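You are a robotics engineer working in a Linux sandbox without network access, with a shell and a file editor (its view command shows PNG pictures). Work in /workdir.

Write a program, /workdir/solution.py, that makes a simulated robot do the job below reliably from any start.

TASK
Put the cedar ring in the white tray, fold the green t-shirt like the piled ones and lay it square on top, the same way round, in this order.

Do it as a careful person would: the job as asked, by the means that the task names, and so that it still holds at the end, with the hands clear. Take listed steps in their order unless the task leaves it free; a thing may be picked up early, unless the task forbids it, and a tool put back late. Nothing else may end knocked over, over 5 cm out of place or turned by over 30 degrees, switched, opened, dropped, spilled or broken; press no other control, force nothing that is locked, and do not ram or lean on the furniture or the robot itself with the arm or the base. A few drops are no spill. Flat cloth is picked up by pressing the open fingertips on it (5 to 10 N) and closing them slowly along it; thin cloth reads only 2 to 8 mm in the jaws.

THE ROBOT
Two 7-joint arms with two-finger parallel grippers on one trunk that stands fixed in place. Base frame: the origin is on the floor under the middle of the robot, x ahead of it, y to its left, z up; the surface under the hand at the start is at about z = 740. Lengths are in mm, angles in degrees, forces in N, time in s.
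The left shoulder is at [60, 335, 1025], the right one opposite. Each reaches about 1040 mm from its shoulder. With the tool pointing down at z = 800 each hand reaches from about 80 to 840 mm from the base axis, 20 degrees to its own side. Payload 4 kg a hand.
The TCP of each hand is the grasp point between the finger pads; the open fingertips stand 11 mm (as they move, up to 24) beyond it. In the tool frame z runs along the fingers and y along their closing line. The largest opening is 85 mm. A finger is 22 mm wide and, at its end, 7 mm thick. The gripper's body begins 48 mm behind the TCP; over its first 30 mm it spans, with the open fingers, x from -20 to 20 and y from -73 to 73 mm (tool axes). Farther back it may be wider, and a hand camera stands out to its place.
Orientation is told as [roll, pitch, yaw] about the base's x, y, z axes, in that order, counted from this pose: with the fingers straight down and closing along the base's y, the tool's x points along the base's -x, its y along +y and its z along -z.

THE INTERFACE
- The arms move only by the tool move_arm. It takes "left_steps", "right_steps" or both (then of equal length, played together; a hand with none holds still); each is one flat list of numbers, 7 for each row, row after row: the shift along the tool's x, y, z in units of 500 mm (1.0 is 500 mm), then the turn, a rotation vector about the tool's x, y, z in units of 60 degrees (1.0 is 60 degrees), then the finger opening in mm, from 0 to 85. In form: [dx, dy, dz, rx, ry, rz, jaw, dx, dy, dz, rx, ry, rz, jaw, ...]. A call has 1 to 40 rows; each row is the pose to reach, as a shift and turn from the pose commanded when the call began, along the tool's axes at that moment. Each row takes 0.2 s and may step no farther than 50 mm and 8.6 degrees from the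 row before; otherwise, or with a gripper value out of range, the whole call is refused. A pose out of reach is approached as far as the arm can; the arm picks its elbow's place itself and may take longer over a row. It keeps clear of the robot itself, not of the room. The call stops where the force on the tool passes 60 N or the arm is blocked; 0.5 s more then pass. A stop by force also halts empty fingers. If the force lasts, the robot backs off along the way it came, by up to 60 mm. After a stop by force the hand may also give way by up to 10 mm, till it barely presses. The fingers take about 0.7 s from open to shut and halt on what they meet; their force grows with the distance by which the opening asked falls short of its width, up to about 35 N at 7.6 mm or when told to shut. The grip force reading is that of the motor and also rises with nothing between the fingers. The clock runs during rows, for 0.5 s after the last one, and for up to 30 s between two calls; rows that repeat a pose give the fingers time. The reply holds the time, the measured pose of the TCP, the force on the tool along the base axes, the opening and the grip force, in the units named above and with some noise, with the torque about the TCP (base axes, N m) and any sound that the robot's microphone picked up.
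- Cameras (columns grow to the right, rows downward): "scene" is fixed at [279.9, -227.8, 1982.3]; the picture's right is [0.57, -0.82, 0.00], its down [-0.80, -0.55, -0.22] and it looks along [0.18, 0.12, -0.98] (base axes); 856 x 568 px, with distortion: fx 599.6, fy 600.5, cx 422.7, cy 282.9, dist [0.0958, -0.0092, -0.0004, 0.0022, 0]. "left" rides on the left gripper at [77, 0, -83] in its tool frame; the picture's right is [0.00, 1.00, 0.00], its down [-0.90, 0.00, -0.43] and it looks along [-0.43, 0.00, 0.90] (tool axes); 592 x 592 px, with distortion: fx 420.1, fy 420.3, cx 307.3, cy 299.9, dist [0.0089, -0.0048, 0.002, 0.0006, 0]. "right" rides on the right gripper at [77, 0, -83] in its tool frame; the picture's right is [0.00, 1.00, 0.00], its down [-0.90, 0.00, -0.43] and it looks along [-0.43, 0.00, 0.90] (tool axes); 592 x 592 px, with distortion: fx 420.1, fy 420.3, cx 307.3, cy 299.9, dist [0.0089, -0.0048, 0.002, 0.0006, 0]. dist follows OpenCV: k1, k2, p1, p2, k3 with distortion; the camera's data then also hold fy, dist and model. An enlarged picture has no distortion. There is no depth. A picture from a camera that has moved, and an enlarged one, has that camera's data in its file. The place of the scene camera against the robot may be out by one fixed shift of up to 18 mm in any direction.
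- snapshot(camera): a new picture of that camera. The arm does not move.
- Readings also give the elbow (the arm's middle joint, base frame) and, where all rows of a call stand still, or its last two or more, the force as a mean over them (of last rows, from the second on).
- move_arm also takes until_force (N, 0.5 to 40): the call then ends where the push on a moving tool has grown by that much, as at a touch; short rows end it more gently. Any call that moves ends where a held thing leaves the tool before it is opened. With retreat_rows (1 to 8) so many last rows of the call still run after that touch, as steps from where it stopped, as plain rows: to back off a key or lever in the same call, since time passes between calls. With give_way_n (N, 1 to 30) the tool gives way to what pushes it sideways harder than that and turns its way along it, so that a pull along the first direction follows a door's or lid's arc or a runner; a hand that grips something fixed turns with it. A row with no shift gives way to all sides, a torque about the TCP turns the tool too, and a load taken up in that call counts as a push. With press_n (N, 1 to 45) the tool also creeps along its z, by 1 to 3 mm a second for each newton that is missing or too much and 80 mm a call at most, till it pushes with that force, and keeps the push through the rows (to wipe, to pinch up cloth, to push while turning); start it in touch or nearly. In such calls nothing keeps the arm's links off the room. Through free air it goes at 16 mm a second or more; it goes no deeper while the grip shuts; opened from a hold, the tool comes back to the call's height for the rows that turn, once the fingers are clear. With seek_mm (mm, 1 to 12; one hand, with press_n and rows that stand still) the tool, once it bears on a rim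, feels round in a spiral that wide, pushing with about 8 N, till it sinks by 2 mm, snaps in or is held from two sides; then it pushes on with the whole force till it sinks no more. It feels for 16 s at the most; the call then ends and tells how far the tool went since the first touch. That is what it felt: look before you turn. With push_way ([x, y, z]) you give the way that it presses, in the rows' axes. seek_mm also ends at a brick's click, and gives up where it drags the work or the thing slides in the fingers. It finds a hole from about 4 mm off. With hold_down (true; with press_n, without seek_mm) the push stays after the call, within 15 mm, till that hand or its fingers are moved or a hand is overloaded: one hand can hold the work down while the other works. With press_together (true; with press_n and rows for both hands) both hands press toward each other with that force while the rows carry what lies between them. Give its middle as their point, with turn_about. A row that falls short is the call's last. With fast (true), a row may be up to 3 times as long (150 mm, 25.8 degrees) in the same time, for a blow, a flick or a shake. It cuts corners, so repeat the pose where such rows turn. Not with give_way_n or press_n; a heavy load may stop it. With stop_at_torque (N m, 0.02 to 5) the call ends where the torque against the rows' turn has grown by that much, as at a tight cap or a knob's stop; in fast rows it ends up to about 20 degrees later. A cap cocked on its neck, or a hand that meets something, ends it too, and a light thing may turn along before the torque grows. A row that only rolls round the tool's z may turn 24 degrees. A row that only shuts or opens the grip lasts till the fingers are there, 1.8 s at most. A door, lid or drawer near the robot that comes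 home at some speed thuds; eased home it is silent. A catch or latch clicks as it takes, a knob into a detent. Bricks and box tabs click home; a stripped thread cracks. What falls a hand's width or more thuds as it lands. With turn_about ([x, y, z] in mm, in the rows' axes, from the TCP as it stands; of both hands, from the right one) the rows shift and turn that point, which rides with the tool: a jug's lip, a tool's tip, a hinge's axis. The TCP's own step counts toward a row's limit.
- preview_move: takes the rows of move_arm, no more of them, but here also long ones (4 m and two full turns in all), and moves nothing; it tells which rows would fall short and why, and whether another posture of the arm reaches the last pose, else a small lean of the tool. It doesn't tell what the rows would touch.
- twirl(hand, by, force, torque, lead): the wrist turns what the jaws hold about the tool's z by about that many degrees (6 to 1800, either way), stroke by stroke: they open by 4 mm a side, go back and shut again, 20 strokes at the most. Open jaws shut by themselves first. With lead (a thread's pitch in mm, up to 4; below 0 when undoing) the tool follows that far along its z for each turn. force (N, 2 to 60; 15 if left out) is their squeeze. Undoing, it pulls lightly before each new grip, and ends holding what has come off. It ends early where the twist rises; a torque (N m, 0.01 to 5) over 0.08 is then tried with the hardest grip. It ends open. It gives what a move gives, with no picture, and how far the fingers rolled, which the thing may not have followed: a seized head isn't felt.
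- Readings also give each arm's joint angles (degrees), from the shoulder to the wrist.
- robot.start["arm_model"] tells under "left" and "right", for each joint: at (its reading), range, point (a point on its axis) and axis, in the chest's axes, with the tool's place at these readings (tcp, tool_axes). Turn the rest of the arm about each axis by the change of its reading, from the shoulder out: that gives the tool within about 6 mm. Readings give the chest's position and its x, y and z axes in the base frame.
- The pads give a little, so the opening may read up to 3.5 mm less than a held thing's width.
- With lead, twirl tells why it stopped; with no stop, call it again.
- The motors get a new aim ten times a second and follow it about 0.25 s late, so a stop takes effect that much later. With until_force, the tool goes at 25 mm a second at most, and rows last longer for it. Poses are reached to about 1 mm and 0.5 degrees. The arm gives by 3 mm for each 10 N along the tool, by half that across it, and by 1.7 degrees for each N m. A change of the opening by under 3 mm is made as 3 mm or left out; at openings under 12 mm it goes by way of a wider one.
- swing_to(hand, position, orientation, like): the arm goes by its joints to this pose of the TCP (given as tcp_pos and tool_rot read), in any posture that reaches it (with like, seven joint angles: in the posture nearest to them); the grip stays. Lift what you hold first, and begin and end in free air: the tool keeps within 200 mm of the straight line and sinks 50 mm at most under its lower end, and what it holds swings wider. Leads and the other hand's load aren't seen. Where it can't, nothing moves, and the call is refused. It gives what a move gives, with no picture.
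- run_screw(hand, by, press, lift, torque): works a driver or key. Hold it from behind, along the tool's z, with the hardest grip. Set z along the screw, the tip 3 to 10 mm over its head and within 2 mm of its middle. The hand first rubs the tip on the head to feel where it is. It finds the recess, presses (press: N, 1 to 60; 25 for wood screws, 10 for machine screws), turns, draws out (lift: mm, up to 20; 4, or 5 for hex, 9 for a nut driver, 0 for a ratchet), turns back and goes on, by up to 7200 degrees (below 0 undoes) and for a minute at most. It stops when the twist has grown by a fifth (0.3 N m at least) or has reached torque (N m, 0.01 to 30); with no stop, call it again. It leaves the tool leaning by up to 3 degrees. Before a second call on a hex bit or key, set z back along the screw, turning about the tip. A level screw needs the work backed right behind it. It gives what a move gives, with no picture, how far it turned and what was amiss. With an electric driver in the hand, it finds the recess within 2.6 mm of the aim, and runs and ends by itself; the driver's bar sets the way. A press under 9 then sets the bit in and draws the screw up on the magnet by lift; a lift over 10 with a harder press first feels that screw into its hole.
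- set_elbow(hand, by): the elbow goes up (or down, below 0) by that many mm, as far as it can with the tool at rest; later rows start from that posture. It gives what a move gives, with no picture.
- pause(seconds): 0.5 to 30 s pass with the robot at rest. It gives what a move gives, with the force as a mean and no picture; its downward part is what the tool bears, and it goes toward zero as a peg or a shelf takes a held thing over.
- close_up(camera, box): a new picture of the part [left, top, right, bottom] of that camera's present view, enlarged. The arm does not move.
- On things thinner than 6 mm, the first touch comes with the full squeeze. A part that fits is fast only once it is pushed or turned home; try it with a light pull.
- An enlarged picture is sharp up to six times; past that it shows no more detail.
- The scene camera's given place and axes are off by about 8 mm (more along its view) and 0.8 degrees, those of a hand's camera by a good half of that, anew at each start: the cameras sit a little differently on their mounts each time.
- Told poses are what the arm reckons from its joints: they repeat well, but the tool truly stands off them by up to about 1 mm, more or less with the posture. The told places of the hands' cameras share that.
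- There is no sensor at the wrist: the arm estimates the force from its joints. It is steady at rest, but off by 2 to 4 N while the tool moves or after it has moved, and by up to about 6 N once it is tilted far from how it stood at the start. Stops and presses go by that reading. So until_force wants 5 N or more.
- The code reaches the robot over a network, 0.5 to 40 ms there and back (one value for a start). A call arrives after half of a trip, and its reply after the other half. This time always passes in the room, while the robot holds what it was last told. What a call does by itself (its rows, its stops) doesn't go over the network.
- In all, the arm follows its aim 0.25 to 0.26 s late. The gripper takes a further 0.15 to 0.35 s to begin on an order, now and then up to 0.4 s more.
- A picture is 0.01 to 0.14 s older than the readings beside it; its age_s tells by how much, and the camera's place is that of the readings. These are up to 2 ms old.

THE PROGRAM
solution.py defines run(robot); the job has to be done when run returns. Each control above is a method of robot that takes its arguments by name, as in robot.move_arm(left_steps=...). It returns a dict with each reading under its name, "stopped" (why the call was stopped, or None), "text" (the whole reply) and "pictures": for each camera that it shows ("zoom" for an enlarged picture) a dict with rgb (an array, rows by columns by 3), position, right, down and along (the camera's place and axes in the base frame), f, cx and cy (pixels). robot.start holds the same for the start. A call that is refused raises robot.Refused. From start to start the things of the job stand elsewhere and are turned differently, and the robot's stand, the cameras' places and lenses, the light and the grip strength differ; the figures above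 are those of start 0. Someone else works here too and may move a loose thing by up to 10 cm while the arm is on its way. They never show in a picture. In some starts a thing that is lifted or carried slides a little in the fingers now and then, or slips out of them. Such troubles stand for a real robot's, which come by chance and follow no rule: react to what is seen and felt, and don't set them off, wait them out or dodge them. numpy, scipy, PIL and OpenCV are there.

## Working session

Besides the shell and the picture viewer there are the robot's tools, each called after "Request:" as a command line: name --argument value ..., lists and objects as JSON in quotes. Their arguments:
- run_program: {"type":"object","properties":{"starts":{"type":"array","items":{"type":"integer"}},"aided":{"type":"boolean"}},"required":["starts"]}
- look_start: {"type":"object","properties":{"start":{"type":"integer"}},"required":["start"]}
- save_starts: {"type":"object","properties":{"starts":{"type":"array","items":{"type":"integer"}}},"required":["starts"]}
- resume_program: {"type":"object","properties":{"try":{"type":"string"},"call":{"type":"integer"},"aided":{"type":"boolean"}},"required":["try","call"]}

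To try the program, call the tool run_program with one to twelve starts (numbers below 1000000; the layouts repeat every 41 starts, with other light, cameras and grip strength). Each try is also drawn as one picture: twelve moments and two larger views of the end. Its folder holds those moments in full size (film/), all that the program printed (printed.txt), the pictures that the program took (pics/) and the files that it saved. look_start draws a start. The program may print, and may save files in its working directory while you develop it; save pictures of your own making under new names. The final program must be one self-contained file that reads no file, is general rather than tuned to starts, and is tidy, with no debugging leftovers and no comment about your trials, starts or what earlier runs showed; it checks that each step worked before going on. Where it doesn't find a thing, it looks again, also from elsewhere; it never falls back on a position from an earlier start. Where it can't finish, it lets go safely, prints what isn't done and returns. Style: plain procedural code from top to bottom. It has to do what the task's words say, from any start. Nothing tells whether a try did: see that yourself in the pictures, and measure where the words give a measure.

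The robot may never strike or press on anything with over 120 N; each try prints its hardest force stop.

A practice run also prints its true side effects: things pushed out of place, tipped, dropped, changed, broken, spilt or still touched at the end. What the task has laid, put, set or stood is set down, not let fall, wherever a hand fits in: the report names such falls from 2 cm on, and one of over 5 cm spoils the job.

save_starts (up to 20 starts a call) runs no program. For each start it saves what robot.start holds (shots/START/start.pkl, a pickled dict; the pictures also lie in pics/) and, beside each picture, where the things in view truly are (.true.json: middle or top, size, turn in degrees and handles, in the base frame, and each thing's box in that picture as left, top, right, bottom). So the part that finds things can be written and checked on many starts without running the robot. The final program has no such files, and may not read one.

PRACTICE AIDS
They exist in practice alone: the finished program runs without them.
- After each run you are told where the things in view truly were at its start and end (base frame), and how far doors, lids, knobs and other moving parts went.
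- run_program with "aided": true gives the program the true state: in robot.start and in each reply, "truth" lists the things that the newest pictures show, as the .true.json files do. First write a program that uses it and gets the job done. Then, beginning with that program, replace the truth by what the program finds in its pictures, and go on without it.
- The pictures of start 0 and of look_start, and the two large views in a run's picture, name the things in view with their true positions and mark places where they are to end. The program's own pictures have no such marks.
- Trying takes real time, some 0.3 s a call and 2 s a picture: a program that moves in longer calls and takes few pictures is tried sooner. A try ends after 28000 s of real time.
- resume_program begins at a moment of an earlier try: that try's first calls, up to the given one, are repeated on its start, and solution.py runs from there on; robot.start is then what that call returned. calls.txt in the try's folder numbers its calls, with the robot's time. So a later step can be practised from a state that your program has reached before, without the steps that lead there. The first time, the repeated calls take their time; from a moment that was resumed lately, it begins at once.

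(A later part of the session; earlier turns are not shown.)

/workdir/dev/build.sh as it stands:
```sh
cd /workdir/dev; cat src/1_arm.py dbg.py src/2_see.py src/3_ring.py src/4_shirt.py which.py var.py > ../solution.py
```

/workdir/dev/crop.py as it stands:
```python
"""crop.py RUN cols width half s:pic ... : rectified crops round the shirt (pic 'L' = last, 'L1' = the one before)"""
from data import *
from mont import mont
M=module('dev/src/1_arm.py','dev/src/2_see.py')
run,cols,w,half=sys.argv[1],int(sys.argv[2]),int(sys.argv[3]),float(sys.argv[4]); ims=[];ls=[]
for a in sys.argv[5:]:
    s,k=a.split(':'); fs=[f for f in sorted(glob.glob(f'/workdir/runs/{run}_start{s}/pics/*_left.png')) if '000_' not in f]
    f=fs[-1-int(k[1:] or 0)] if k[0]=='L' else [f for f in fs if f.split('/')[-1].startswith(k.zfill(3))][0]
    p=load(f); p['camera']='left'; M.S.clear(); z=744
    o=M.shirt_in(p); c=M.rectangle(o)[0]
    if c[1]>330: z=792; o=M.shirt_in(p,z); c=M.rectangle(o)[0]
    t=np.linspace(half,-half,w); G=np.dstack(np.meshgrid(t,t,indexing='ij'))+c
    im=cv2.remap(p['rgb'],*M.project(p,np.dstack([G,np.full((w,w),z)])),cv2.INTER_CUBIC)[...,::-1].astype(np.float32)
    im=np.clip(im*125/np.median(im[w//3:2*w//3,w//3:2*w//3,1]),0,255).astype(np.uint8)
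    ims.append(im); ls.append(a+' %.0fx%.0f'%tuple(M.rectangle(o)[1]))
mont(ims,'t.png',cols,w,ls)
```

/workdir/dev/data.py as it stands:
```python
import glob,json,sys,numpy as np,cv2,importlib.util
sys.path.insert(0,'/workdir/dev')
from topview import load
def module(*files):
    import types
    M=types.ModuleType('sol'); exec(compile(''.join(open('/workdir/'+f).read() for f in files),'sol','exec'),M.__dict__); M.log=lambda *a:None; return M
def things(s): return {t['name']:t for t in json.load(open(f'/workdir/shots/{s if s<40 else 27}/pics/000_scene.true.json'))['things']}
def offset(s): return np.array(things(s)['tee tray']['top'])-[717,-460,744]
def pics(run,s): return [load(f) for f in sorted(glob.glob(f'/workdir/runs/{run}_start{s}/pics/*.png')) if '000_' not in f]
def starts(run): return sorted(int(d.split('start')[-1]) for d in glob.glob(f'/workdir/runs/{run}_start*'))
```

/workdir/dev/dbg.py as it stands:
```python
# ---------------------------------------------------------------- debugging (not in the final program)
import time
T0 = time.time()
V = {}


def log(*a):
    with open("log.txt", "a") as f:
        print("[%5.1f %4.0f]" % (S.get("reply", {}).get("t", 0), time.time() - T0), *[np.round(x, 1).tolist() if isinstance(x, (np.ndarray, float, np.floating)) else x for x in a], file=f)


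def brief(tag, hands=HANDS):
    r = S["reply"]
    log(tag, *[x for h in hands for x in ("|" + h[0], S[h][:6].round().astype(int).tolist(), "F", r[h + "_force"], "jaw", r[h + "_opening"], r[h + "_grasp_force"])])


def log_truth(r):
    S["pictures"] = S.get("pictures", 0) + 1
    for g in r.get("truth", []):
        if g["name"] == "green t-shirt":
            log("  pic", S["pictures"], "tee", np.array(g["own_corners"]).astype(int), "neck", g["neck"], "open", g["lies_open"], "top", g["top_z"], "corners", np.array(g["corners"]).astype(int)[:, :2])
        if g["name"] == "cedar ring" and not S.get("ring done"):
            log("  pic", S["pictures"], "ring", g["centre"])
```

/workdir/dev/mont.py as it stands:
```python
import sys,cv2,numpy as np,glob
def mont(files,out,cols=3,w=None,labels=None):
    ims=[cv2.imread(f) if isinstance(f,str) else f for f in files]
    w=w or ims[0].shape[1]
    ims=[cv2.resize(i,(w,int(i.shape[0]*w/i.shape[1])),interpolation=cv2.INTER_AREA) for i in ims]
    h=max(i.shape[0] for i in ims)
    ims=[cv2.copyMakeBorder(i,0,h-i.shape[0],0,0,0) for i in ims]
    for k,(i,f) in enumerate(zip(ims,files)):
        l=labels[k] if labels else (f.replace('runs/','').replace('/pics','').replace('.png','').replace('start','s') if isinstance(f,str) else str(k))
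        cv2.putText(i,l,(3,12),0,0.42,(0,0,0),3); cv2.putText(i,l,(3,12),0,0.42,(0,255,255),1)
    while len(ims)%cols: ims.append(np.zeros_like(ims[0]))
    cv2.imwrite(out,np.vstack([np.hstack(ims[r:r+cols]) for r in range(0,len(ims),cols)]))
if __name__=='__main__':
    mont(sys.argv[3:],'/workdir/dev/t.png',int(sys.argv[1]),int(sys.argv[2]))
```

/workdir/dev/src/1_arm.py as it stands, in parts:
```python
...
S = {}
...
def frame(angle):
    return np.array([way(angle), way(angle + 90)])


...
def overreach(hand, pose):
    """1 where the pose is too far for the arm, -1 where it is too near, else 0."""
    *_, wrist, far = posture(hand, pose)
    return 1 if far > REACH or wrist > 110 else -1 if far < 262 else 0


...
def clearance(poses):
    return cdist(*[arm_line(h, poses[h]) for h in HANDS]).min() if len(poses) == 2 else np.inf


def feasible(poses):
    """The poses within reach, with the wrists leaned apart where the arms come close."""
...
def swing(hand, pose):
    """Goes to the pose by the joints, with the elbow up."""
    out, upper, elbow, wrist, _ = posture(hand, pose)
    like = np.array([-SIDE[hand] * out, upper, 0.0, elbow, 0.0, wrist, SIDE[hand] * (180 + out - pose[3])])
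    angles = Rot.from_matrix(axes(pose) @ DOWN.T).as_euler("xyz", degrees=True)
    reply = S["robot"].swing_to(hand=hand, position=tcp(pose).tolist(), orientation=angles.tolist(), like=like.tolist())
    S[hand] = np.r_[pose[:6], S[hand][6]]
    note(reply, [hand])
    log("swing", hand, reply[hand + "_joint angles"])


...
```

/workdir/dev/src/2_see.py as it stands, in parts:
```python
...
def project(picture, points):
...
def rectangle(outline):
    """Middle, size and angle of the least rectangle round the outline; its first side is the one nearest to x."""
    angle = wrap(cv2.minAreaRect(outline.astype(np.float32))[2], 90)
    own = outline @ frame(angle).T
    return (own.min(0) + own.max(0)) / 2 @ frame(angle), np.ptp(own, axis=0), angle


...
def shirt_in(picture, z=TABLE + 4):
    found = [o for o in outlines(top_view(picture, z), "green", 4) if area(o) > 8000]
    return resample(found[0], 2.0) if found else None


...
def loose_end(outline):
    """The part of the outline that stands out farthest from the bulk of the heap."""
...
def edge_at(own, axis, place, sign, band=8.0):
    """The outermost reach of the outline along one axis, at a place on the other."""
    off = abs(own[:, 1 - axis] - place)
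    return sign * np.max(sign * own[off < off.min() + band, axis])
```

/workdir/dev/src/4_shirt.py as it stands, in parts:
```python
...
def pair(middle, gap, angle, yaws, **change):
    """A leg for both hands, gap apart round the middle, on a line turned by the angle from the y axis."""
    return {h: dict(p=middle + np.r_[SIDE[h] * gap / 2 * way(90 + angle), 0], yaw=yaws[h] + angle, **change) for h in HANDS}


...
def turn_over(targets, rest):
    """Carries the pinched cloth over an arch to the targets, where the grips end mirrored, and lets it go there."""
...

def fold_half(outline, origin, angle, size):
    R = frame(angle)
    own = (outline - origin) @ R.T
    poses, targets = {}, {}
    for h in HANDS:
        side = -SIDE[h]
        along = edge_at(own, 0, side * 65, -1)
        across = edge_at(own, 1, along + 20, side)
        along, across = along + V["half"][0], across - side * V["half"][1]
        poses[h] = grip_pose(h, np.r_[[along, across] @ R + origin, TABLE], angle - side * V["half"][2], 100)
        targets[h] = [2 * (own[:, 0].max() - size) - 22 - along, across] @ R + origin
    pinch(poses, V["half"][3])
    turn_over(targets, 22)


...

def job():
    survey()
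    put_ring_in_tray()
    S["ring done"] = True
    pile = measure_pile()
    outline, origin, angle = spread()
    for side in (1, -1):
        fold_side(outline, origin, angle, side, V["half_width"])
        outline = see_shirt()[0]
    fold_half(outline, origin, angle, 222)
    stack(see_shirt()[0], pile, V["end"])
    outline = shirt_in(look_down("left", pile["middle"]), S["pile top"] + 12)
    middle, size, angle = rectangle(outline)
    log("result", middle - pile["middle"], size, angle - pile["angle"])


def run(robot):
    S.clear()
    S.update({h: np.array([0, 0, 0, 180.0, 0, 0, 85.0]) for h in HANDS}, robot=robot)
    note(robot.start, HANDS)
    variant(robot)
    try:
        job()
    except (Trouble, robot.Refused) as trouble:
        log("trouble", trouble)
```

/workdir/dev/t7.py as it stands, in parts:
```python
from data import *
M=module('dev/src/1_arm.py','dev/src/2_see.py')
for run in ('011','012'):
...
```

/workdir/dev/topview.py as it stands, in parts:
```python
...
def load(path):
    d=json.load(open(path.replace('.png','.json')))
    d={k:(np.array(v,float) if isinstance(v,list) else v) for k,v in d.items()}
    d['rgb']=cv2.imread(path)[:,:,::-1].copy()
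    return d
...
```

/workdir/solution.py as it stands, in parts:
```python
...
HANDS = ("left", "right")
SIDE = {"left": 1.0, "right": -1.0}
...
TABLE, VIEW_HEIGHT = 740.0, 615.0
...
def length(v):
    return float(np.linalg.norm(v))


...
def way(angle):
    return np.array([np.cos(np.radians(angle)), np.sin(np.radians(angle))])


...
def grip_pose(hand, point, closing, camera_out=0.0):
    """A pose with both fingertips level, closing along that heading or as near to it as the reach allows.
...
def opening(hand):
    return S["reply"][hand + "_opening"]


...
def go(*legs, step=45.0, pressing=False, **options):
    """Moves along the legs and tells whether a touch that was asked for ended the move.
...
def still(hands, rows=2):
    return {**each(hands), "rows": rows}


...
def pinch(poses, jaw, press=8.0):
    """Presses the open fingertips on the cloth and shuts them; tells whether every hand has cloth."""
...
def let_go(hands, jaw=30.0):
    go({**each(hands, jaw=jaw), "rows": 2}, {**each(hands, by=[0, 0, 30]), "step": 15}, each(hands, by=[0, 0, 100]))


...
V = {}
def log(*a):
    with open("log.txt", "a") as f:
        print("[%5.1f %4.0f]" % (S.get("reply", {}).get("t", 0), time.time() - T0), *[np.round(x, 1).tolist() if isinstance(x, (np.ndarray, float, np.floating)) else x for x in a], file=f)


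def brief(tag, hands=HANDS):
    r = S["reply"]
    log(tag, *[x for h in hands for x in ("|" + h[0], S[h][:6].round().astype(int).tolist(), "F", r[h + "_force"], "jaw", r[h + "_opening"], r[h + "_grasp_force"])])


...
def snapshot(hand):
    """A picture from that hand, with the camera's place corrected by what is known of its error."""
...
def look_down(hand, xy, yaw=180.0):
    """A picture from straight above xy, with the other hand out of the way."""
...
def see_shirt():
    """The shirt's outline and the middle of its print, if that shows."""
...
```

View /workdir/dev/t.png

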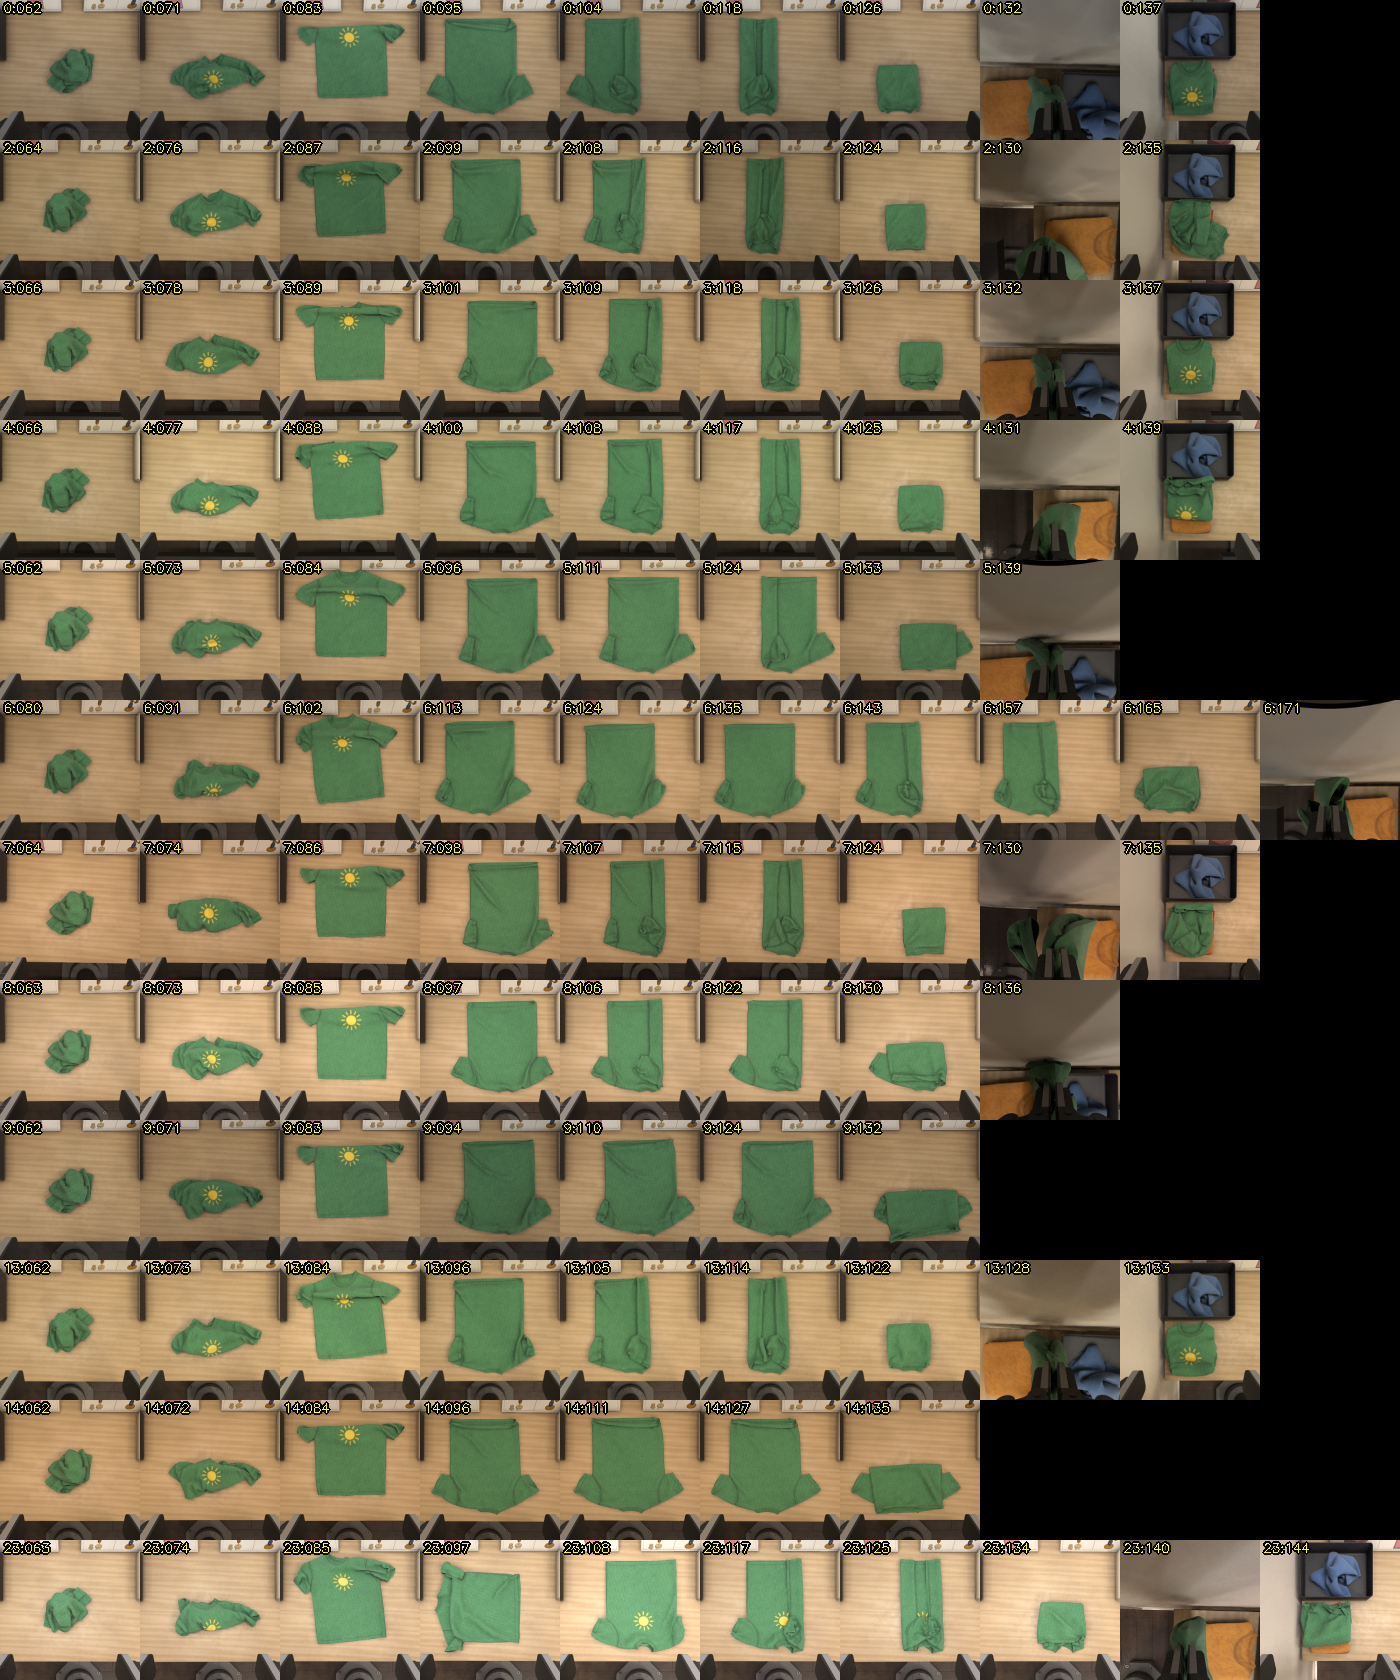

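```bash
cd /workdir/dev; for s in 5 6 8 14 9 0; do echo "== $s"; grep -A6 "\] side" ../runs/013_start$s/log.txt | grep  "side\|shut" | cut -c14-200|head -6; done; grep "shirt: \|hem?" ../runs/013_start23/log.txt | cut -c14-220; python crop.py 013 6 280 150 0:L2 3:L2 13:L2 2:L2 4:L2 7:L2 0:L 3:L 13:L 23:L2 5:L1 8:L1 && echo ok
```

```text
== 5
side 1 [22.0, 151.6] [328.1, 227.1]
shut [ 0.1 -0.4] |r [780, -119, 740, 180, 8, 11] F [-0.7, -2.1, 3.8] jaw 0.0 16.3 |l [475, -196, 740, 180, 0, -10] F [-0.8, 0.8, 6.6] jaw 1.9 20.8
shut [ 1.1 -0.3] |r [780, -119, 739, 180, 8, 11] F [-0.8, -1.6, 2.1] jaw 0.0 16.4 |l [475, -196, 740, 180, 0, -10] F [-0.2, -0.4, 5.9] jaw 1.9 20.9
side -1 [18.4, -151.4] [362.7, -195.8]
shut [ 0.6 -0.3] |l [783, 184, 740, 180, 6, -7] F [-0.7, -0.6, 4.9] jaw 2.6 21.5 |r [438, 226, 740, 180, 0, 8] F [-1.1, -2.2, 5.8] jaw 0.0 17.2
shut [ 0.8 -0.8] |l [783, 184, 740, 180, 6, -7] F [0.6, -0.5, 4.8] jaw 2.6 20.8 |r [438, 226, 741, 180, 0, 8] F [0.9, -1.3, 3.8] jaw 4.8 4.3
== 6
side 1 [22.7, 154.6] [299.4, 201.1]
shut [ 1.7 -0. ] |r [717, -175, 738, 181, 0, 6] F [-0.3, 1.0, 6.4] jaw 2.4 36.7 |l [441, -224, 740, 181, 0, -6] F [1.8, 0.9, 3.0] jaw 2.0 36.4
side -1 [15.1, -147.4] [342.6, -201.4]
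shut [ 1.5 -0.4] |l [722, 127, 738, 181, 0, -4] F [-0.8, -1.2, 3.4] jaw 2.4 36.9 |r [394, 178, 740, 181, 0, 4] F [0.6, -1.9, 6.9] jaw 0.0 29.3
shut [ 1.5 -0.4] |l [722, 127, 739, 181, 0, -4] F [-0.5, -2.6, 4.8] jaw 2.4 36.6 |r [394, 178, 740, 181, 0, 4] F [0.7, 0.3, 6.4] jaw 0.3 36.9
== 8
side 1 [20.1, 152.0] [326.4, 215.2]
shut [-1.  -1.7] |r [830, -71, 742, 181, 20, 12] F [2.6, -0.1, 4.6] jaw 1.9 45.0 |l [525, -139, 742, 181, 0, -12] F [-0.4, -0.3, 4.5] jaw 2.3 45.1
side -1 [20.0, -151.6] [325.5, -224.4]
shut [-0.4 -0.6] |l [824, 233, 741, 181, 12, -12] F [-1.1, -0.1, 5.6] jaw 0.0 35.9 |r [518, 300, 742, 181, 24, 12] F [1.5, -0.3, 5.0] jaw 2.3 7.5
shut [ 0.6 -1.5] |l [824, 233, 740, 181, 12, -12] F [-0.1, 0.5, 5.7] jaw 0.0 33.2 |r [518, 300, 743, 181, 24, 12] F [-0.1, 0.6, 3.2] jaw 1.9 7.1
== 14
side 1 [17.3, 148.8] [325.0, 241.1]
shut [-0.2 -1.3] |r [837, -140, 741, 181, 18, 14] F [-2.3, -3.5, 5.6] jaw 1.2 27.6 |l [530, -236, 742, 181, 10, -13] F [-0.8, 0.1, 4.1] jaw 0.0 22.4
shut [ 0.1 -1.7] |r [837, -140, 741, 181, 18, 14] F [-2.5, -1.9, 5.4] jaw 1.6 27.8 |l [530, -236, 742, 181, 10, -13] F [-1.4, -0.6, 3.8] jaw 0.0 22.2
side -1 [21.1, -146.7] [323.9, -235.9]
shut [-0.2  0.1] |l [829, 156, 741, 181, 16, -12] F [-1.0, 0.3, 5.5] jaw 4.3 3.0 |r [525, 241, 741, 181, 10, 12] F [-1.2, -2.1, 7.4] jaw 0.0 22.5
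shut [0.2 0.4] |l [829, 156, 741, 181, 16, -12] F [0.4, 0.9, 4.5] jaw 2.3 27.6 |r [525, 241, 740, 181, 10, 12] F [-1.7, -3.0, 7.8] jaw 0.4 0.1
== 9
side 1 [20.1, 154.5] [331.9, 225.7]
shut [ 0.4 -0.3] |r [828, -155, 741, 181, 14, 12] F [2.3, 0.1, 3.9] jaw 0.0 32.1 |l [518, -234, 741, 181, 6, -12] F [-0.4, 2.3, 6.9] jaw 1.7 43.1
shut [0.4 0.2] |r [828, -155, 741, 181, 14, 12] F [0.8, -1.5, 3.5] jaw 0.0 34.7 |l [518, -234, 740, 181, 6, -12] F [-0.4, 2.3, 6.2] jaw 0.0 34.6
side -1 [18.8, -160.4] [355.3, -202.7]
shut [ 0.6 -1.2] |l [821, 160, 740, 181, 14, -9] F [-1.3, 1.3, 4.4] jaw 1.7 42.8 |r [484, 194, 741, 181, 0, 9] F [2.7, -1.7, 4.7] jaw 0.0 32.5
shut [-0.2  0. ] |l [821, 160, 741, 181, 14, -9] F [-0.8, 1.2, 3.2] jaw 2.0 43.7 |r [484, 194, 740, 181, 0, 9] F [1.5, -2.2, 6.4] jaw 0.0 34.7
== 0
side 1 [17.8, 152.6] [336.2, 225.4]
shut [ 1.2 -1.2] |r [782, -166, 739, 180, 6, 12] F [0.2, -0.7, 2.5] jaw 1.6 35.0 |l [464, -241, 741, 180, 0, -12] F [-0.6, 2.5, 2.4] jaw 2.4 6.0
side -1 [20.7, -154.1] [335.2, -233.0]
shut [0.5 0.5] |l [777, 141, 740, 180, 6, -10] F [-1.5, 1.5, 3.0] jaw 0.0 28.4 |r [462, 218, 740, 180, 0, 10] F [-1.0, -1.4, 3.9] jaw 0.0 0.1
shut [1.3 0.9] |l [777, 141, 739, 180, 6, -10] F [-0.9, 1.8, 3.2] jaw 2.0 34.9 |r [462, 218, 739, 180, 0, 10] F [-0.2, 0.2, 4.3] jaw 2.0 5.1
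shirt: misfit 22.7 [728.9, -0.8] 166.6 mark None hem None tips None
shirt: misfit 20.8 [552.7, 236.7] -103.8 mark None hem None tips [[588.3, -146.8], [536.5, 237.6]]
hem? [498.8, -81.6] [754.1, -90.1] 255.5 35.2 [18.8, 88.3] 92.5
hem? [498.8, -81.6] [811.5, -121.5] 315.2 59.3 [26.7, 30.6] 79.2
hem? [811.5, -121.5] [879.6, 180.1] 309.2 18.0 [52.6, 73.4] 62.4
hem? [753.8, 337.7] [468.7, 226.7] 306.0 57.7 [60.5, 34.8] 92.2
hem? [468.7, 226.7] [498.8, -81.6] 309.7 7.1 [7.4, 4.9] 14.2
shirt: misfit 7.2 [478.6, 70.9] 6.9 mark None hem (array([468.71614959, 226.6908748 ]), array([498.79110978, -81.58604935])) tips [[498.8, -81.6], [819.4, 305.1]]
hem? [438.3, 210.3] [471.6, -50.4] 262.8 34.8 [89.7, 17.0] 87.8
hem? [471.6, -50.4] [781.0, -50.8] 309.4 6.4 [4.1, 7.6] 13.2
hem? [781.0, -50.8] [835.1, 285.4] 340.5 31.1 [22.4, 22.8] 59.1
hem? [681.8, 322.7] [430.5, 284.8] 254.2 17.7 [78.5, 14.4] 71.5
hem? [430.5, 284.8] [471.6, -50.4] 337.7 33.6 [18.1, 16.6] 56.3
shirt: misfit 11.2 [626.7, -55.5] 88.7 mark None hem (array([471.60120165, -50.44483875]), array([780.96328527, -50.795711  ])) tips [[470.2, -49.0], [833.0, 290.5]]
hem? [583.9, -152.6] [847.8, -124.6] 265.4 22.5 [90.0, 8.2] 69.9
hem? [847.8, -124.6] [840.5, 191.2] 316.0 2.7 [2.9, 3.7] 4.9
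hem? [840.5, 191.2] [579.6, 226.0] 263.2 36.2 [14.7, 87.7] 87.5
hem? [840.5, 191.2] [509.3, 258.9] 338.1 53.7 [20.8, 35.1] 82.2
hem? [509.3, 258.9] [431.0, -19.3] 289.0 24.3 [26.6, 79.9] 67.1
shirt: misfit 7.6 [844.1, 33.9] -178.9 mark None hem (array([ 847.82915405, -124.6391634 ]), array([840.52700023, 191.23372715])) tips [[847.8, -124.6], [507.9, 257.8]]
ok
```

View /workdir/dev/t.png

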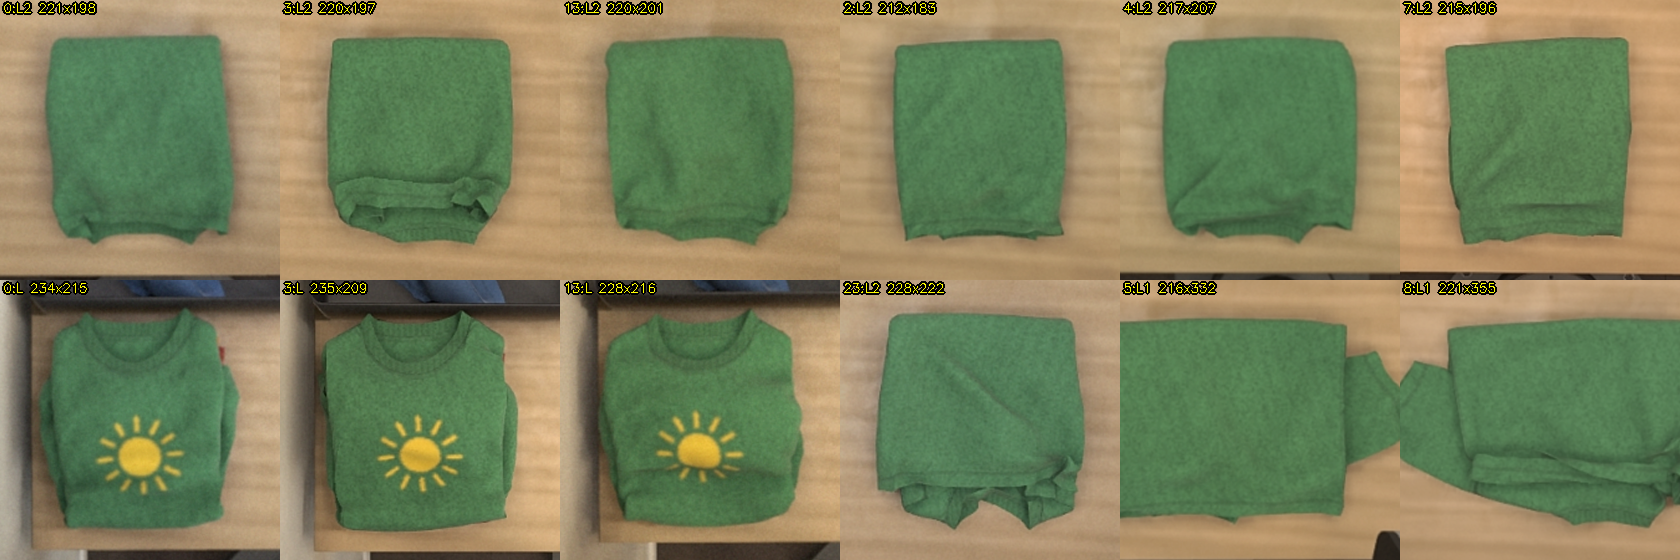

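```bash
cd /workdir/dev
cat > t8.py <<'E'
from data import *
import re
M=module('dev/src/1_arm.py','dev/src/2_see.py'); run=sys.argv[1]
for s in map(int,sys.argv[2:]):
    fs=[f for f in sorted(glob.glob(f'/workdir/runs/{run}_start{s}/pics/*_left.png'))]
    out=[]
    for f in fs[-6:]:
        p=load(f); p['camera']='left'; M.S.clear()
        if p['position'][2]<1250: continue
        o=M.shirt_in(p); c=M.rectangle(o)[0]
        if c[1]-offset(s)[1]>330: o=M.shirt_in(p,794)
        c,size,a=M.rectangle(o)
        if size[1]>260: continue
        own=(o-c)@M.frame(a).T
        out.append('%.0fx%.0f '%tuple(size)+str([round(M.edge_at(own,1,u*size[0],1,3)-M.edge_at(own,1,u*size[0],-1,3)) for u in (.42,.25,0,-.15,-.3)]))
    print(s,*out,sep=' | ')
E
python t8.py 013 0 3 13 2 4 7 23
cat > t9.py <<'E'
from data import *
M=module('dev/src/1_arm.py','dev/src/2_see.py')
for o in sorted({tuple(offset(s)[:2]) for s in range(40)}):
    y=np.clip(0,o[1]-17-50,o[1]-17+45); out=[]
    for sg,own,oth in ((-1,'right','left'),(1,'left','right')):
        best=None
        for la in range(0,46,3):
          for lb in range(-30,51,3):
            P={own:np.array([o[0]+780,y+sg*150,740,180,la,0,0.]),oth:np.array([o[0]+470,y+sg*222,740,180,lb,0,0.])}
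            if any(M.overreach(h,P[h]) for h in P): continue
            c=M.clearance(P); k=(min(c,127),-la-abs(lb))
            if best is None or k>best[0]: best=k,la,lb,round(c)
        out.append(best and best[1:])
    print(o,y,out)
E
python t9.py
```

```text
0 | 447x174 [170, 173, 169, 171, 174] | 221x198 [180, 189, 191, 191, 191] | 233x214 [165, 180, 208, 198, 178]
3 | 428x180 [170, 177, 177, 175, 175] | 220x197 [189, 194, 197, 195, 177] | 234x208 [156, 195, 203, 202, 191]
13 | 444x190 [171, 177, 181, 184, 188] | 220x201 [192, 199, 197, 194, 187] | 227x215 [168, 198, 215, 206, 194]
2 | 444x171 [165, 170, 168, 164, 163] | 212x183 [178, 181, 183, 180, 172] | 252x254 [155, 169, 240, 229, 202]
4 | 440x186 [175, 180, 183, 180, 184] | 217x207 [195, 204, 206, 204, 201] | 186x209 [208, 198, 193, 192, 189]
7 | 444x189 [171, 176, 181, 183, 188] | 215x196 [194, 192, 193, 188, 179] | 227x200 [168, 174, 196, 196, 162]
23 | 432x192 [183, 186, 189, 186, 191] | 228x222 [199, 206, 220, 222, 210] | 185x211 [197, 208, 206, 198, 196]
(np.float64(-100.0), np.float64(100.0)) 33.0 [(6, 0, 128), (3, -6, 130)]
(np.float64(-100.0), np.float64(150.0)) 83.0 [(6, 0, 132), (15, 3, 130)]
(np.float64(-50.0), np.float64(-50.0)) -22.0 [(12, 0, 131), (15, 3, 131)]
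(np.float64(-50.0), np.float64(0.0)) 0.0 [(15, 3, 132), (15, 3, 132)]
(np.float64(-50.0), np.float64(50.0)) 0.0 [(15, 3, 132), (15, 3, 132)]
(np.float64(-50.0), np.float64(150.0)) 83.0 [(15, 6, 130), (21, 9, 130)]
(np.float64(0.0), np.float64(-50.0)) -22.0 [(24, 9, 127), (24, 12, 127)]
(np.float64(0.0), np.float64(0.0)) 0.0 [(24, 12, 128), (24, 12, 128)]
(np.float64(0.0), np.float64(50.0)) 0.0 [(24, 12, 128), (24, 12, 128)]
(np.float64(0.0), np.float64(100.0)) 33.0 [(24, 12, 128), (21, 9, 128)]
(np.float64(50.0), np.float64(0.0)) 0.0 [(18, 48, 133), (18, 48, 133)]
(np.float64(50.0), np.float64(50.0)) 0.0 [(18, 48, 133), (18, 48, 133)]
(np.float64(50.0), np.float64(100.0)) 33.0 [(24, 36, 127), (21, 48, 129)]
(np.float64(50.0), np.float64(150.0)) 83.0 [(21, 36, 129), (27, 48, 129)]
```

```bash
cd /workdir/dev; python - <<'E'
import cv2,glob
from mont import mont
ims=[cv2.imread(f'/workdir/runs/013_start{s}/pics/{k}_left.png')[250:592,130:472] for s,k in ((0,132),(3,132),(13,128))]
for s in (0,3,13):
    fs=sorted(glob.glob(f'/workdir/runs/013_start{s}/film/*')); print(fs[-3:])
ims=[cv2.convertScaleAbs(i,alpha=1.6) for i in ims]
mont(ims,'t.png',3,500,['0','3','13'])
E
```

```text
['/workdir/runs/013_start0/film/09_196s.png', '/workdir/runs/013_start0/film/10_233s.png', '/workdir/runs/013_start0/film/11_266s.png']
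['/workdir/runs/013_start3/film/09_200s.png', '/workdir/runs/013_start3/film/10_242s.png', '/workdir/runs/013_start3/film/11_276s.png']
['/workdir/runs/013_start13/film/09_199s.png', '/workdir/runs/013_start13/film/10_226s.png', '/workdir/runs/013_start13/film/11_258s.png']
```

View /workdir/dev/t.png

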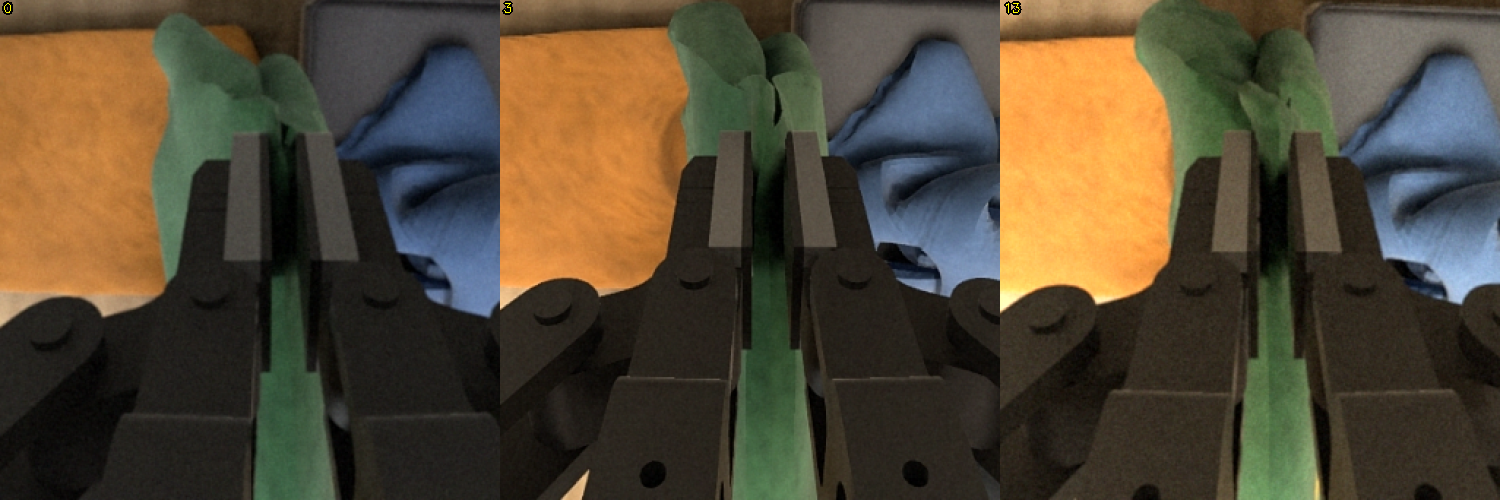

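View /workdir/runs/013_start3/film.png

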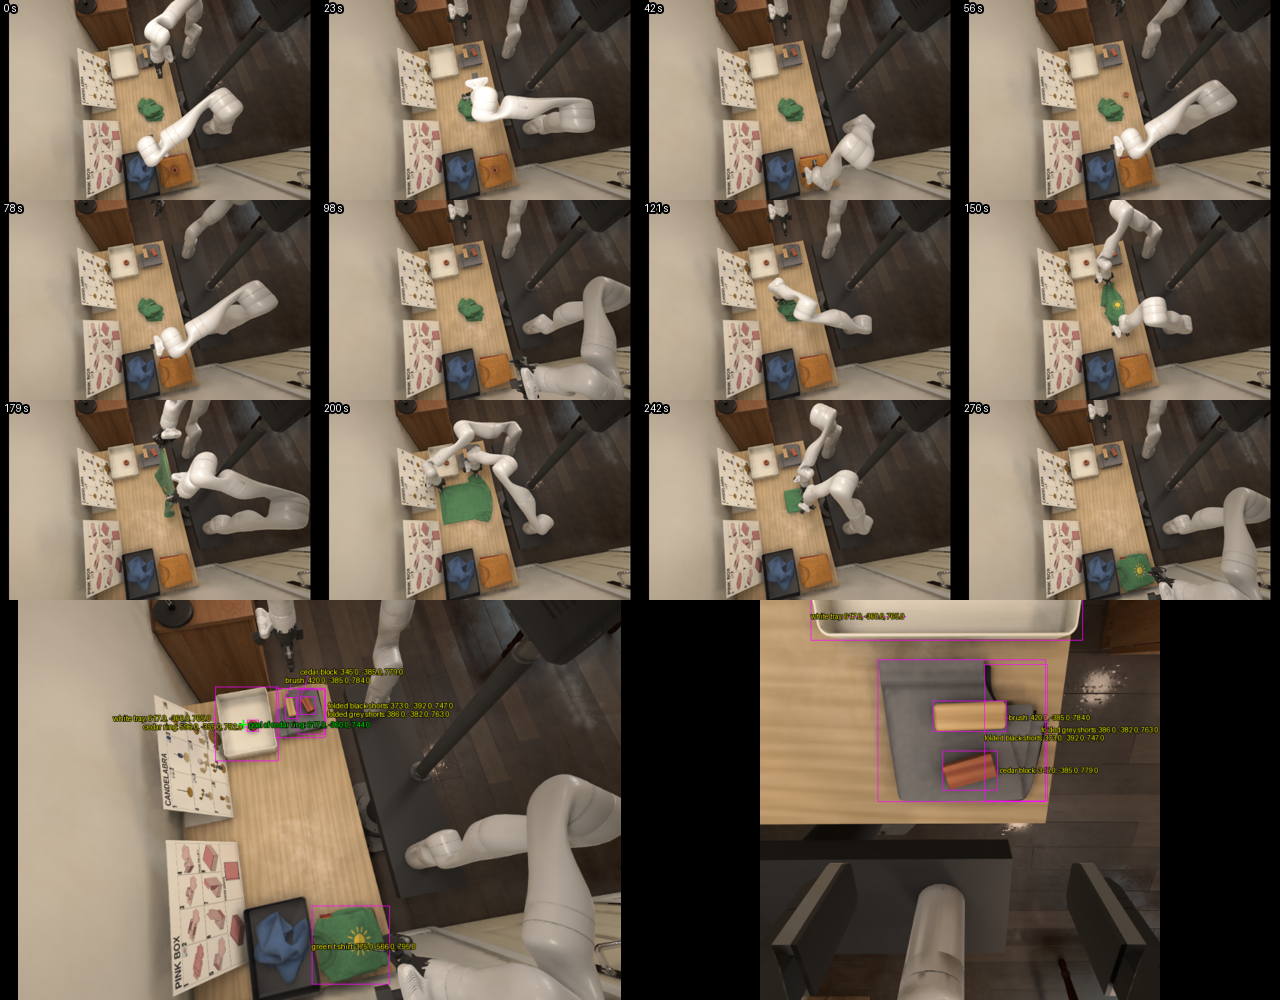

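```bash
cd /workdir/dev; sed -n 108,118p ../runs/013_start13/calls.txt | cut -c1-120; cat > mkres.py <<'E'
"""mkres.py RUN START 'python body' -> solution.py that resumes with that start's knowledge"""
import sys,re,subprocess
run,s,body=sys.argv[1:4]
L=open(f'/workdir/runs/{run}_start{s}/log.txt').read()
t=re.search(r'\] table (\S+) (\S+) (\S+)',L).groups(); e=re.search(r'error (\[.*?\])',L).group(1)
top=re.search(r'pile top (\S+)',L).group(1); p=re.findall(r'\] pile (\[.*?\]) (\[.*?\]) (\S+)',L)[-1]
subprocess.run(['sh','/workdir/dev/build.sh'])
open('/workdir/solution.py','a').write(f'''

def variant(robot):
    V.update(DEFAULT)
    S.update({{"front": {t[0]}, "back": {t[1]}, "middle": {t[2]}, "left error": np.array({e}), "pile top": {top}, "ring done": True}})
    for h in HANDS:
        S[h][6] = min(opening(h), 85)


def job():
    pile = dict(middle=np.array({p[0]}), size=np.array({p[1]}), angle={p[2]})
'''+''.join('    '+l+'\n' for l in body.split('\n')))
E
python - <<'E'
p='src/4_shirt.py'; s=open(p).read()
a=s.index('def fold_half'); b=s.index('def job()')
s=s[:a]+'''def fold_end(outline, left_over, jaw, rest):
    """Folds the far end of the strip over, by its corners, so that left_over mm of its length remain."""
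    middle, size, angle = rectangle(outline)
    R = frame(angle)
    own = (outline - middle) @ R.T
    poses, targets = {}, {}
    for h in HANDS:
        along = edge_at(own, 0, SIDE[h] * 60, 1)
        point = np.array([along, edge_at(own, 1, along - 20, SIDE[h])]) - 0.3 * jaw * np.array([1, SIDE[h]])
        poses[h] = grip_pose(h, np.r_[point @ R + middle, TABLE], angle + SIDE[h] * 45, 100)
        targets[h] = [2 * left_over - size[0] + V["allow"] - point[0], point[1]] @ R + middle
    log("strip", middle, size, angle)
    pinch(poses, jaw)
    turn_over(targets, rest)


# ---------------------------------------------------------------- stacking

def stack(outline, pile):
    """Takes the packet by its fold with both hands and lays it, turned over, on the pile."""
    middle, size, angle = rectangle(outline)
    R = frame(angle)
    own = (outline - middle) @ R.T
    poses, leans = {}, {"left": 22.0, "right": 47.0}
    for h in HANDS:
        across = edge_at(own, 1, size[0] / 2 - 45, SIDE[h]) - SIDE[h] * V["fold_side"]
        point = [edge_at(own, 0, across, 1) - V["fold_in"], across] @ R + middle
        poses[h] = np.r_[point, TABLE, 270 + angle, leans[h] * R[1], 0]
    log("packet", middle, size, angle)
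    pinch(poses, V["fold_jaw"], press=12)
    start, gap = (S["left"] + S["right"])[:3] / 2, length((S["left"] - S["right"])[:2])
    top, P = S["pile top"], frame(pile["angle"])

    def leg(xy, z, turn):
        both = pair(np.r_[xy, z], gap, turn, dict.fromkeys(HANDS, 270.0))
        return {h: dict(both[h], lean=leans[h] * way(turn + 90)) for h in HANDS}

    def over_pile(along, up):
        return leg(pile["middle"] + (along + 4) * P[0], top + up, pile["angle"])

    go(leg(start[:2] - 30 * R[0], TABLE + 90, angle), leg(start[:2] - 150 * R[0], TABLE + 260, angle), leg(start[:2] - 150 * R[0], TABLE + 320, angle),
       over_pile(99, 265), still(HANDS, 3), step=30)
    brief("hung")
    S["robot"].snapshot(camera="left")
    go(over_pile(110, 223), over_pile(-35, 63), over_pile(-88, 20), step=20)
    brief("placed")
    let_go(HANDS, 34)


def result(pile):
    outline = shirt_in(look_down("left", pile["middle"]), S["pile top"] + 12)
    middle, size, angle = rectangle(outline)
    log("result", middle - pile["middle"], size, angle - pile["angle"])


'''+s[b:]
a=s.index('    fold_half(outline, origin, angle, 222)'); b=s.index('def run(robot)')
s=s[:a]+'''    fold_end(outline, V["tuck"], 34, 14)
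    fold_end(see_shirt()[0], 222, 44, 26)
    stack(see_shirt()[0], pile)
    result(pile)


'''+s[b:]
open(p,'w').write(s)
E
cat > var.py <<'E'


DEFAULT = dict(lays=7, hem_in=5, inset=15, cuff_in=12, half_width=92, allow=22, tuck=322, fold_side=22, fold_in=12, fold_jaw=54)


def variant(robot):
    V.update(DEFAULT)
E
python mkres.py 013 13 'fold_end(see_shirt()[0], V["tuck"], 34, 14)
fold_end(see_shirt()[0], 222, 44, 26)
stack(see_shirt()[0], pile)
result(pile)'
```

```text
(no output)
```

```bash
cd /workdir/dev; wc -l ../runs/013_start13/calls.txt; tail -24 ../runs/013_start13/calls.txt | cut -c1-110
```

```text
104 ../runs/013_start13/calls.txt
81 192.1 s snapshot
82 197.1 s move_arm
83 198.8 s move_arm
84 200.5 s move_arm
85 203.8 s move_arm
86 207.1 s move_arm
87 210.6 s move_arm
88 210.6 s snapshot
89 216.8 s move_arm
90 218.5 s move_arm
91 220.2 s move_arm
92 225.8 s move_arm
93 229.0 s move_arm
94 231.3 s move_arm
95 231.3 s snapshot
96 235.7 s move_arm
97 237.2 s move_arm
98 239.1 s move_arm
99 247.0 s move_arm
100 247.0 s snapshot
101 251.3 s move_arm
102 253.6 s move_arm
103 258.5 s move_arm
104 258.5 s snapshot
```

Request:
resume_program --try "013_start13" --call 88 --aided true

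```text
start 13: the program ran to its end; ended at 282 s after 25 calls; force stops 0; side effects: none; picture: runs/014_start13/film.png
truly, at the start (base frame, mm): cedar ring middle [485.0, 455.0, 790.0], turned -81.0 degrees; tee tray top [717.0, -460.0, 744.0], turned -90.0 degrees; green t-shirt middle [568.0, 4.0, 772.0], its own corners (two of the hem, then the upper outer ends) [[489.0, 0.0, 741.0], [561.0, 9.0, 741.0], [617.0, -94.0, 741.0], [513.0, 81.0, 741.0]], the middle of its top edge [652.0, -18.0, 745.0], 20% lying open; folded orange t-shirt middle [486.0, 460.0, 771.0], turned -89.0 degrees; folded red t-shirt middle [485.0, 452.0, 750.0], turned -91.0 degrees; blue shorts middle [721.0, 430.0, 775.0], its own corners (two of the hem, then the upper outer ends) [[672.0, 446.0, 745.0], [714.0, 330.0, 745.0], [755.0, 379.0, 745.0], [752.0, 423.0, 745.0]], the middle of its top edge [815.0, 459.0, 749.0], 26% lying open; tub middle [717.0, 430.0, 777.0], turned -90.0 degrees
truly, at the end (base frame, mm): cedar ring middle [699.0, -470.0, 752.0], turned -73.0 degrees; tee tray top [717.0, -460.0, 744.0], turned -90.0 degrees; green t-shirt middle [465.0, 467.0, 800.0], its own corners (two of the hem, then the upper outer ends) [[407.0, 492.0, 812.0], [515.0, 390.0, 791.0], [514.0, 463.0, 800.0], [556.0, 485.0, 805.0]], the middle of its top edge [595.0, 460.0, 783.0], 30% lying open; cedar block middle [445.0, -485.0, 779.0], turned -73.0 degrees; brush middle [520.0, -485.0, 784.0], turned -88.0 degrees; folded grey shorts middle [486.0, -482.0, 763.0], turned -89.0 degrees; folded black shorts middle [473.0, -492.0, 747.0], turned -91.0 degrees
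```

```bash
cd /workdir/dev; cut -c14-250 ../runs/014_start13/log.txt; ls ../runs/014_start13/pics | grep png | tr '\n' ' '; cat > last.py <<'E'
"""last.py RUN n width [starts]: the last n left pictures of each try, cut round the shirt"""
from data import *
from mont import mont
M=module('dev/src/1_arm.py','dev/src/2_see.py'); runs,n,w=sys.argv[1].split(','),int(sys.argv[2]),int(sys.argv[3]); ims=[];ls=[]
for run in runs:
  for s in (sys.argv[4].split(',') if len(sys.argv)>4 and sys.argv[4]!='-' else starts(run)):
    fs=[f for f in sorted(glob.glob(f'/workdir/runs/{run}_start{s}/pics/*_left.png')) if '000_' not in f][-n:]
    for f in fs:
        p=load(f); p['camera']='left'; M.S.clear(); z=744; lab=f'{s}:'+f.split('/')[-1][:3]
        o=M.shirt_in(p) if p['position'][2]>1250 else None
        if o is None: im=p['rgb'][250:592,130:472,::-1].astype(np.float32)*1.4
        else:
            c=M.rectangle(o)[0]
            if c[1]-p['position'][1]>-100 and c[1]>330: z=794; o=M.shirt_in(p,z); c=M.rectangle(o)[0]
            half=max(145,M.rectangle(o)[1].max()/2+15)
            t=np.linspace(half,-half,w); G=np.dstack(np.meshgrid(t,t,indexing='ij'))+c
            im=cv2.remap(p['rgb'],*M.project(p,np.dstack([G,np.full((w,w),z)])),cv2.INTER_CUBIC)[...,::-1].astype(np.float32)
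            im=im*125/np.median(im[w//3:2*w//3,w//3:2*w//3,1]); lab+=' %.0fx%.0f'%tuple(M.rectangle(o)[1])
        ims.append(np.clip(im,0,255).astype(np.uint8)); ls.append(lab)
    ims+=[np.zeros((w,w,3),np.uint8)]*(n-len(fs)); ls+=['']*(n-len(fs))
mont(ims,'t.png',int(sys.argv[5]) if len(sys.argv)>5 else n,w,ls)
E
python last.py 014 5 300 && echo ok
```

```text
  pic 1 tee [[780, 11, 753], [797, -28, 768], [465, 5, 753], [440, -8, 760]] neck [375.0, -3.0, 743.0] open 0.5 top 779.0 corners [[806, -78], [803, 87], [400, 85], [389, -78]]
strip [591.1, 1.9] [444.4, 189.5] 0.0
touch |l [793, 82, 739, 315, 10, -10] F [-0.1, 3.5, 8.0] jaw 34.0 1.0 |r [801, -68, 739, 45, 11, 11] F [2.6, 2.5, 4.1] jaw 34.0 0.7
shut [0.2 1.2] |l [793, 82, 741, 315, 10, -10] F [0.8, 1.0, 6.7] jaw 2.4 32.0 |r [801, -68, 740, 45, 11, 11] F [1.7, 2.8, 4.8] jaw 2.0 31.7
over |l [610, 82, 754, 225, 0, 0] F [0.4, 2.0, 1.7] jaw 2.4 31.8 |r [602, -68, 755, 135, 0, 0] F [3.4, 1.7, 0.7] jaw 2.0 31.7
  pic 2 tee [[610, 20, 747], [622, -68, 749], [475, 4, 753], [450, -9, 760]] neck [384.0, -5.0, 743.0] open 0.4 top 779.0 corners [[696, -83], [690, 93], [409, 84], [400, -80]]
strip [542.8, 0.5] [329.4, 191.2] 0.4
touch |l [688, 84, 737, 315, 0, 0] F [-3.1, 2.2, 11.6] jaw 45.9 2.8 |r [691, -75, 737, 45, 0, 0] F [-0.1, -0.2, 10.9] jaw 45.2 2.0
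shut [-1.4 -1.5] |l [688, 84, 741, 315, 0, 0] F [-0.6, -1.2, 7.5] jaw 4.1 31.3 |r [691, -75, 742, 45, 0, 0] F [1.0, 3.9, 6.5] jaw 5.1 32.4
over |l [534, 80, 767, 225, 0, 0] F [0.7, -3.1, 2.6] jaw 3.1 31.7 |r [532, -74, 768, 135, 0, 1] F [2.2, 6.4, 0.5] jaw 4.8 31.9
  pic 3 tee [[598, 30, 753], [580, -80, 753], [481, 4, 752], [454, -7, 759]] neck [389.0, -4.0, 743.0] open 0.3 top 793.0 corners [[602, 87], [414, 85], [404, -79], [600, -96]]
packet [499.6, -3.3] [231.7, 197.5] 0.0
touch |l [599, 70, 736, 270, 0, 22] F [-4.0, 4.5, 19.9] jaw 56.8 5.6 |r [600, -78, 738, 270, 0, 47] F [0.4, 2.1, 19.6] jaw 56.1 4.2
shut [-3. -3.] |l [599, 70, 744, 270, 0, 22] F [1.9, -1.7, 12.7] jaw 7.5 22.0 |r [600, -78, 746, 270, 0, 47] F [3.2, 1.0, 6.2] jaw 6.5 15.6
hung |l [583, 540, 1046, 272, -1, 22] F [0.7, -0.8, 0.7] jaw 6.8 19.7 |r [589, 390, 1047, 272, 8, 52] F [1.4, 2.7, -1.2] jaw 6.1 14.9
placed |l [398, 531, 803, 272, -1, 22] F [1.2, -0.1, 5.6] jaw 6.8 19.4 |r [405, 384, 801, 272, -1, 47] F [3.5, 2.1, 1.0] jaw 6.1 14.3
  pic 4 tee [[407, 492, 812], [515, 390, 791], [514, 463, 800], [556, 485, 805]] neck [595.0, 460.0, 783.0] open 0.3 top 834.0 corners [[605, 404], [588, 558], [375, 542], [392, 374]]
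result [0.4, 6.5] [236.2, 199.2] 0.0
115_left.png 117_left.png 125_left.png 134_left.png 140_left.png 144_left.png ok
```

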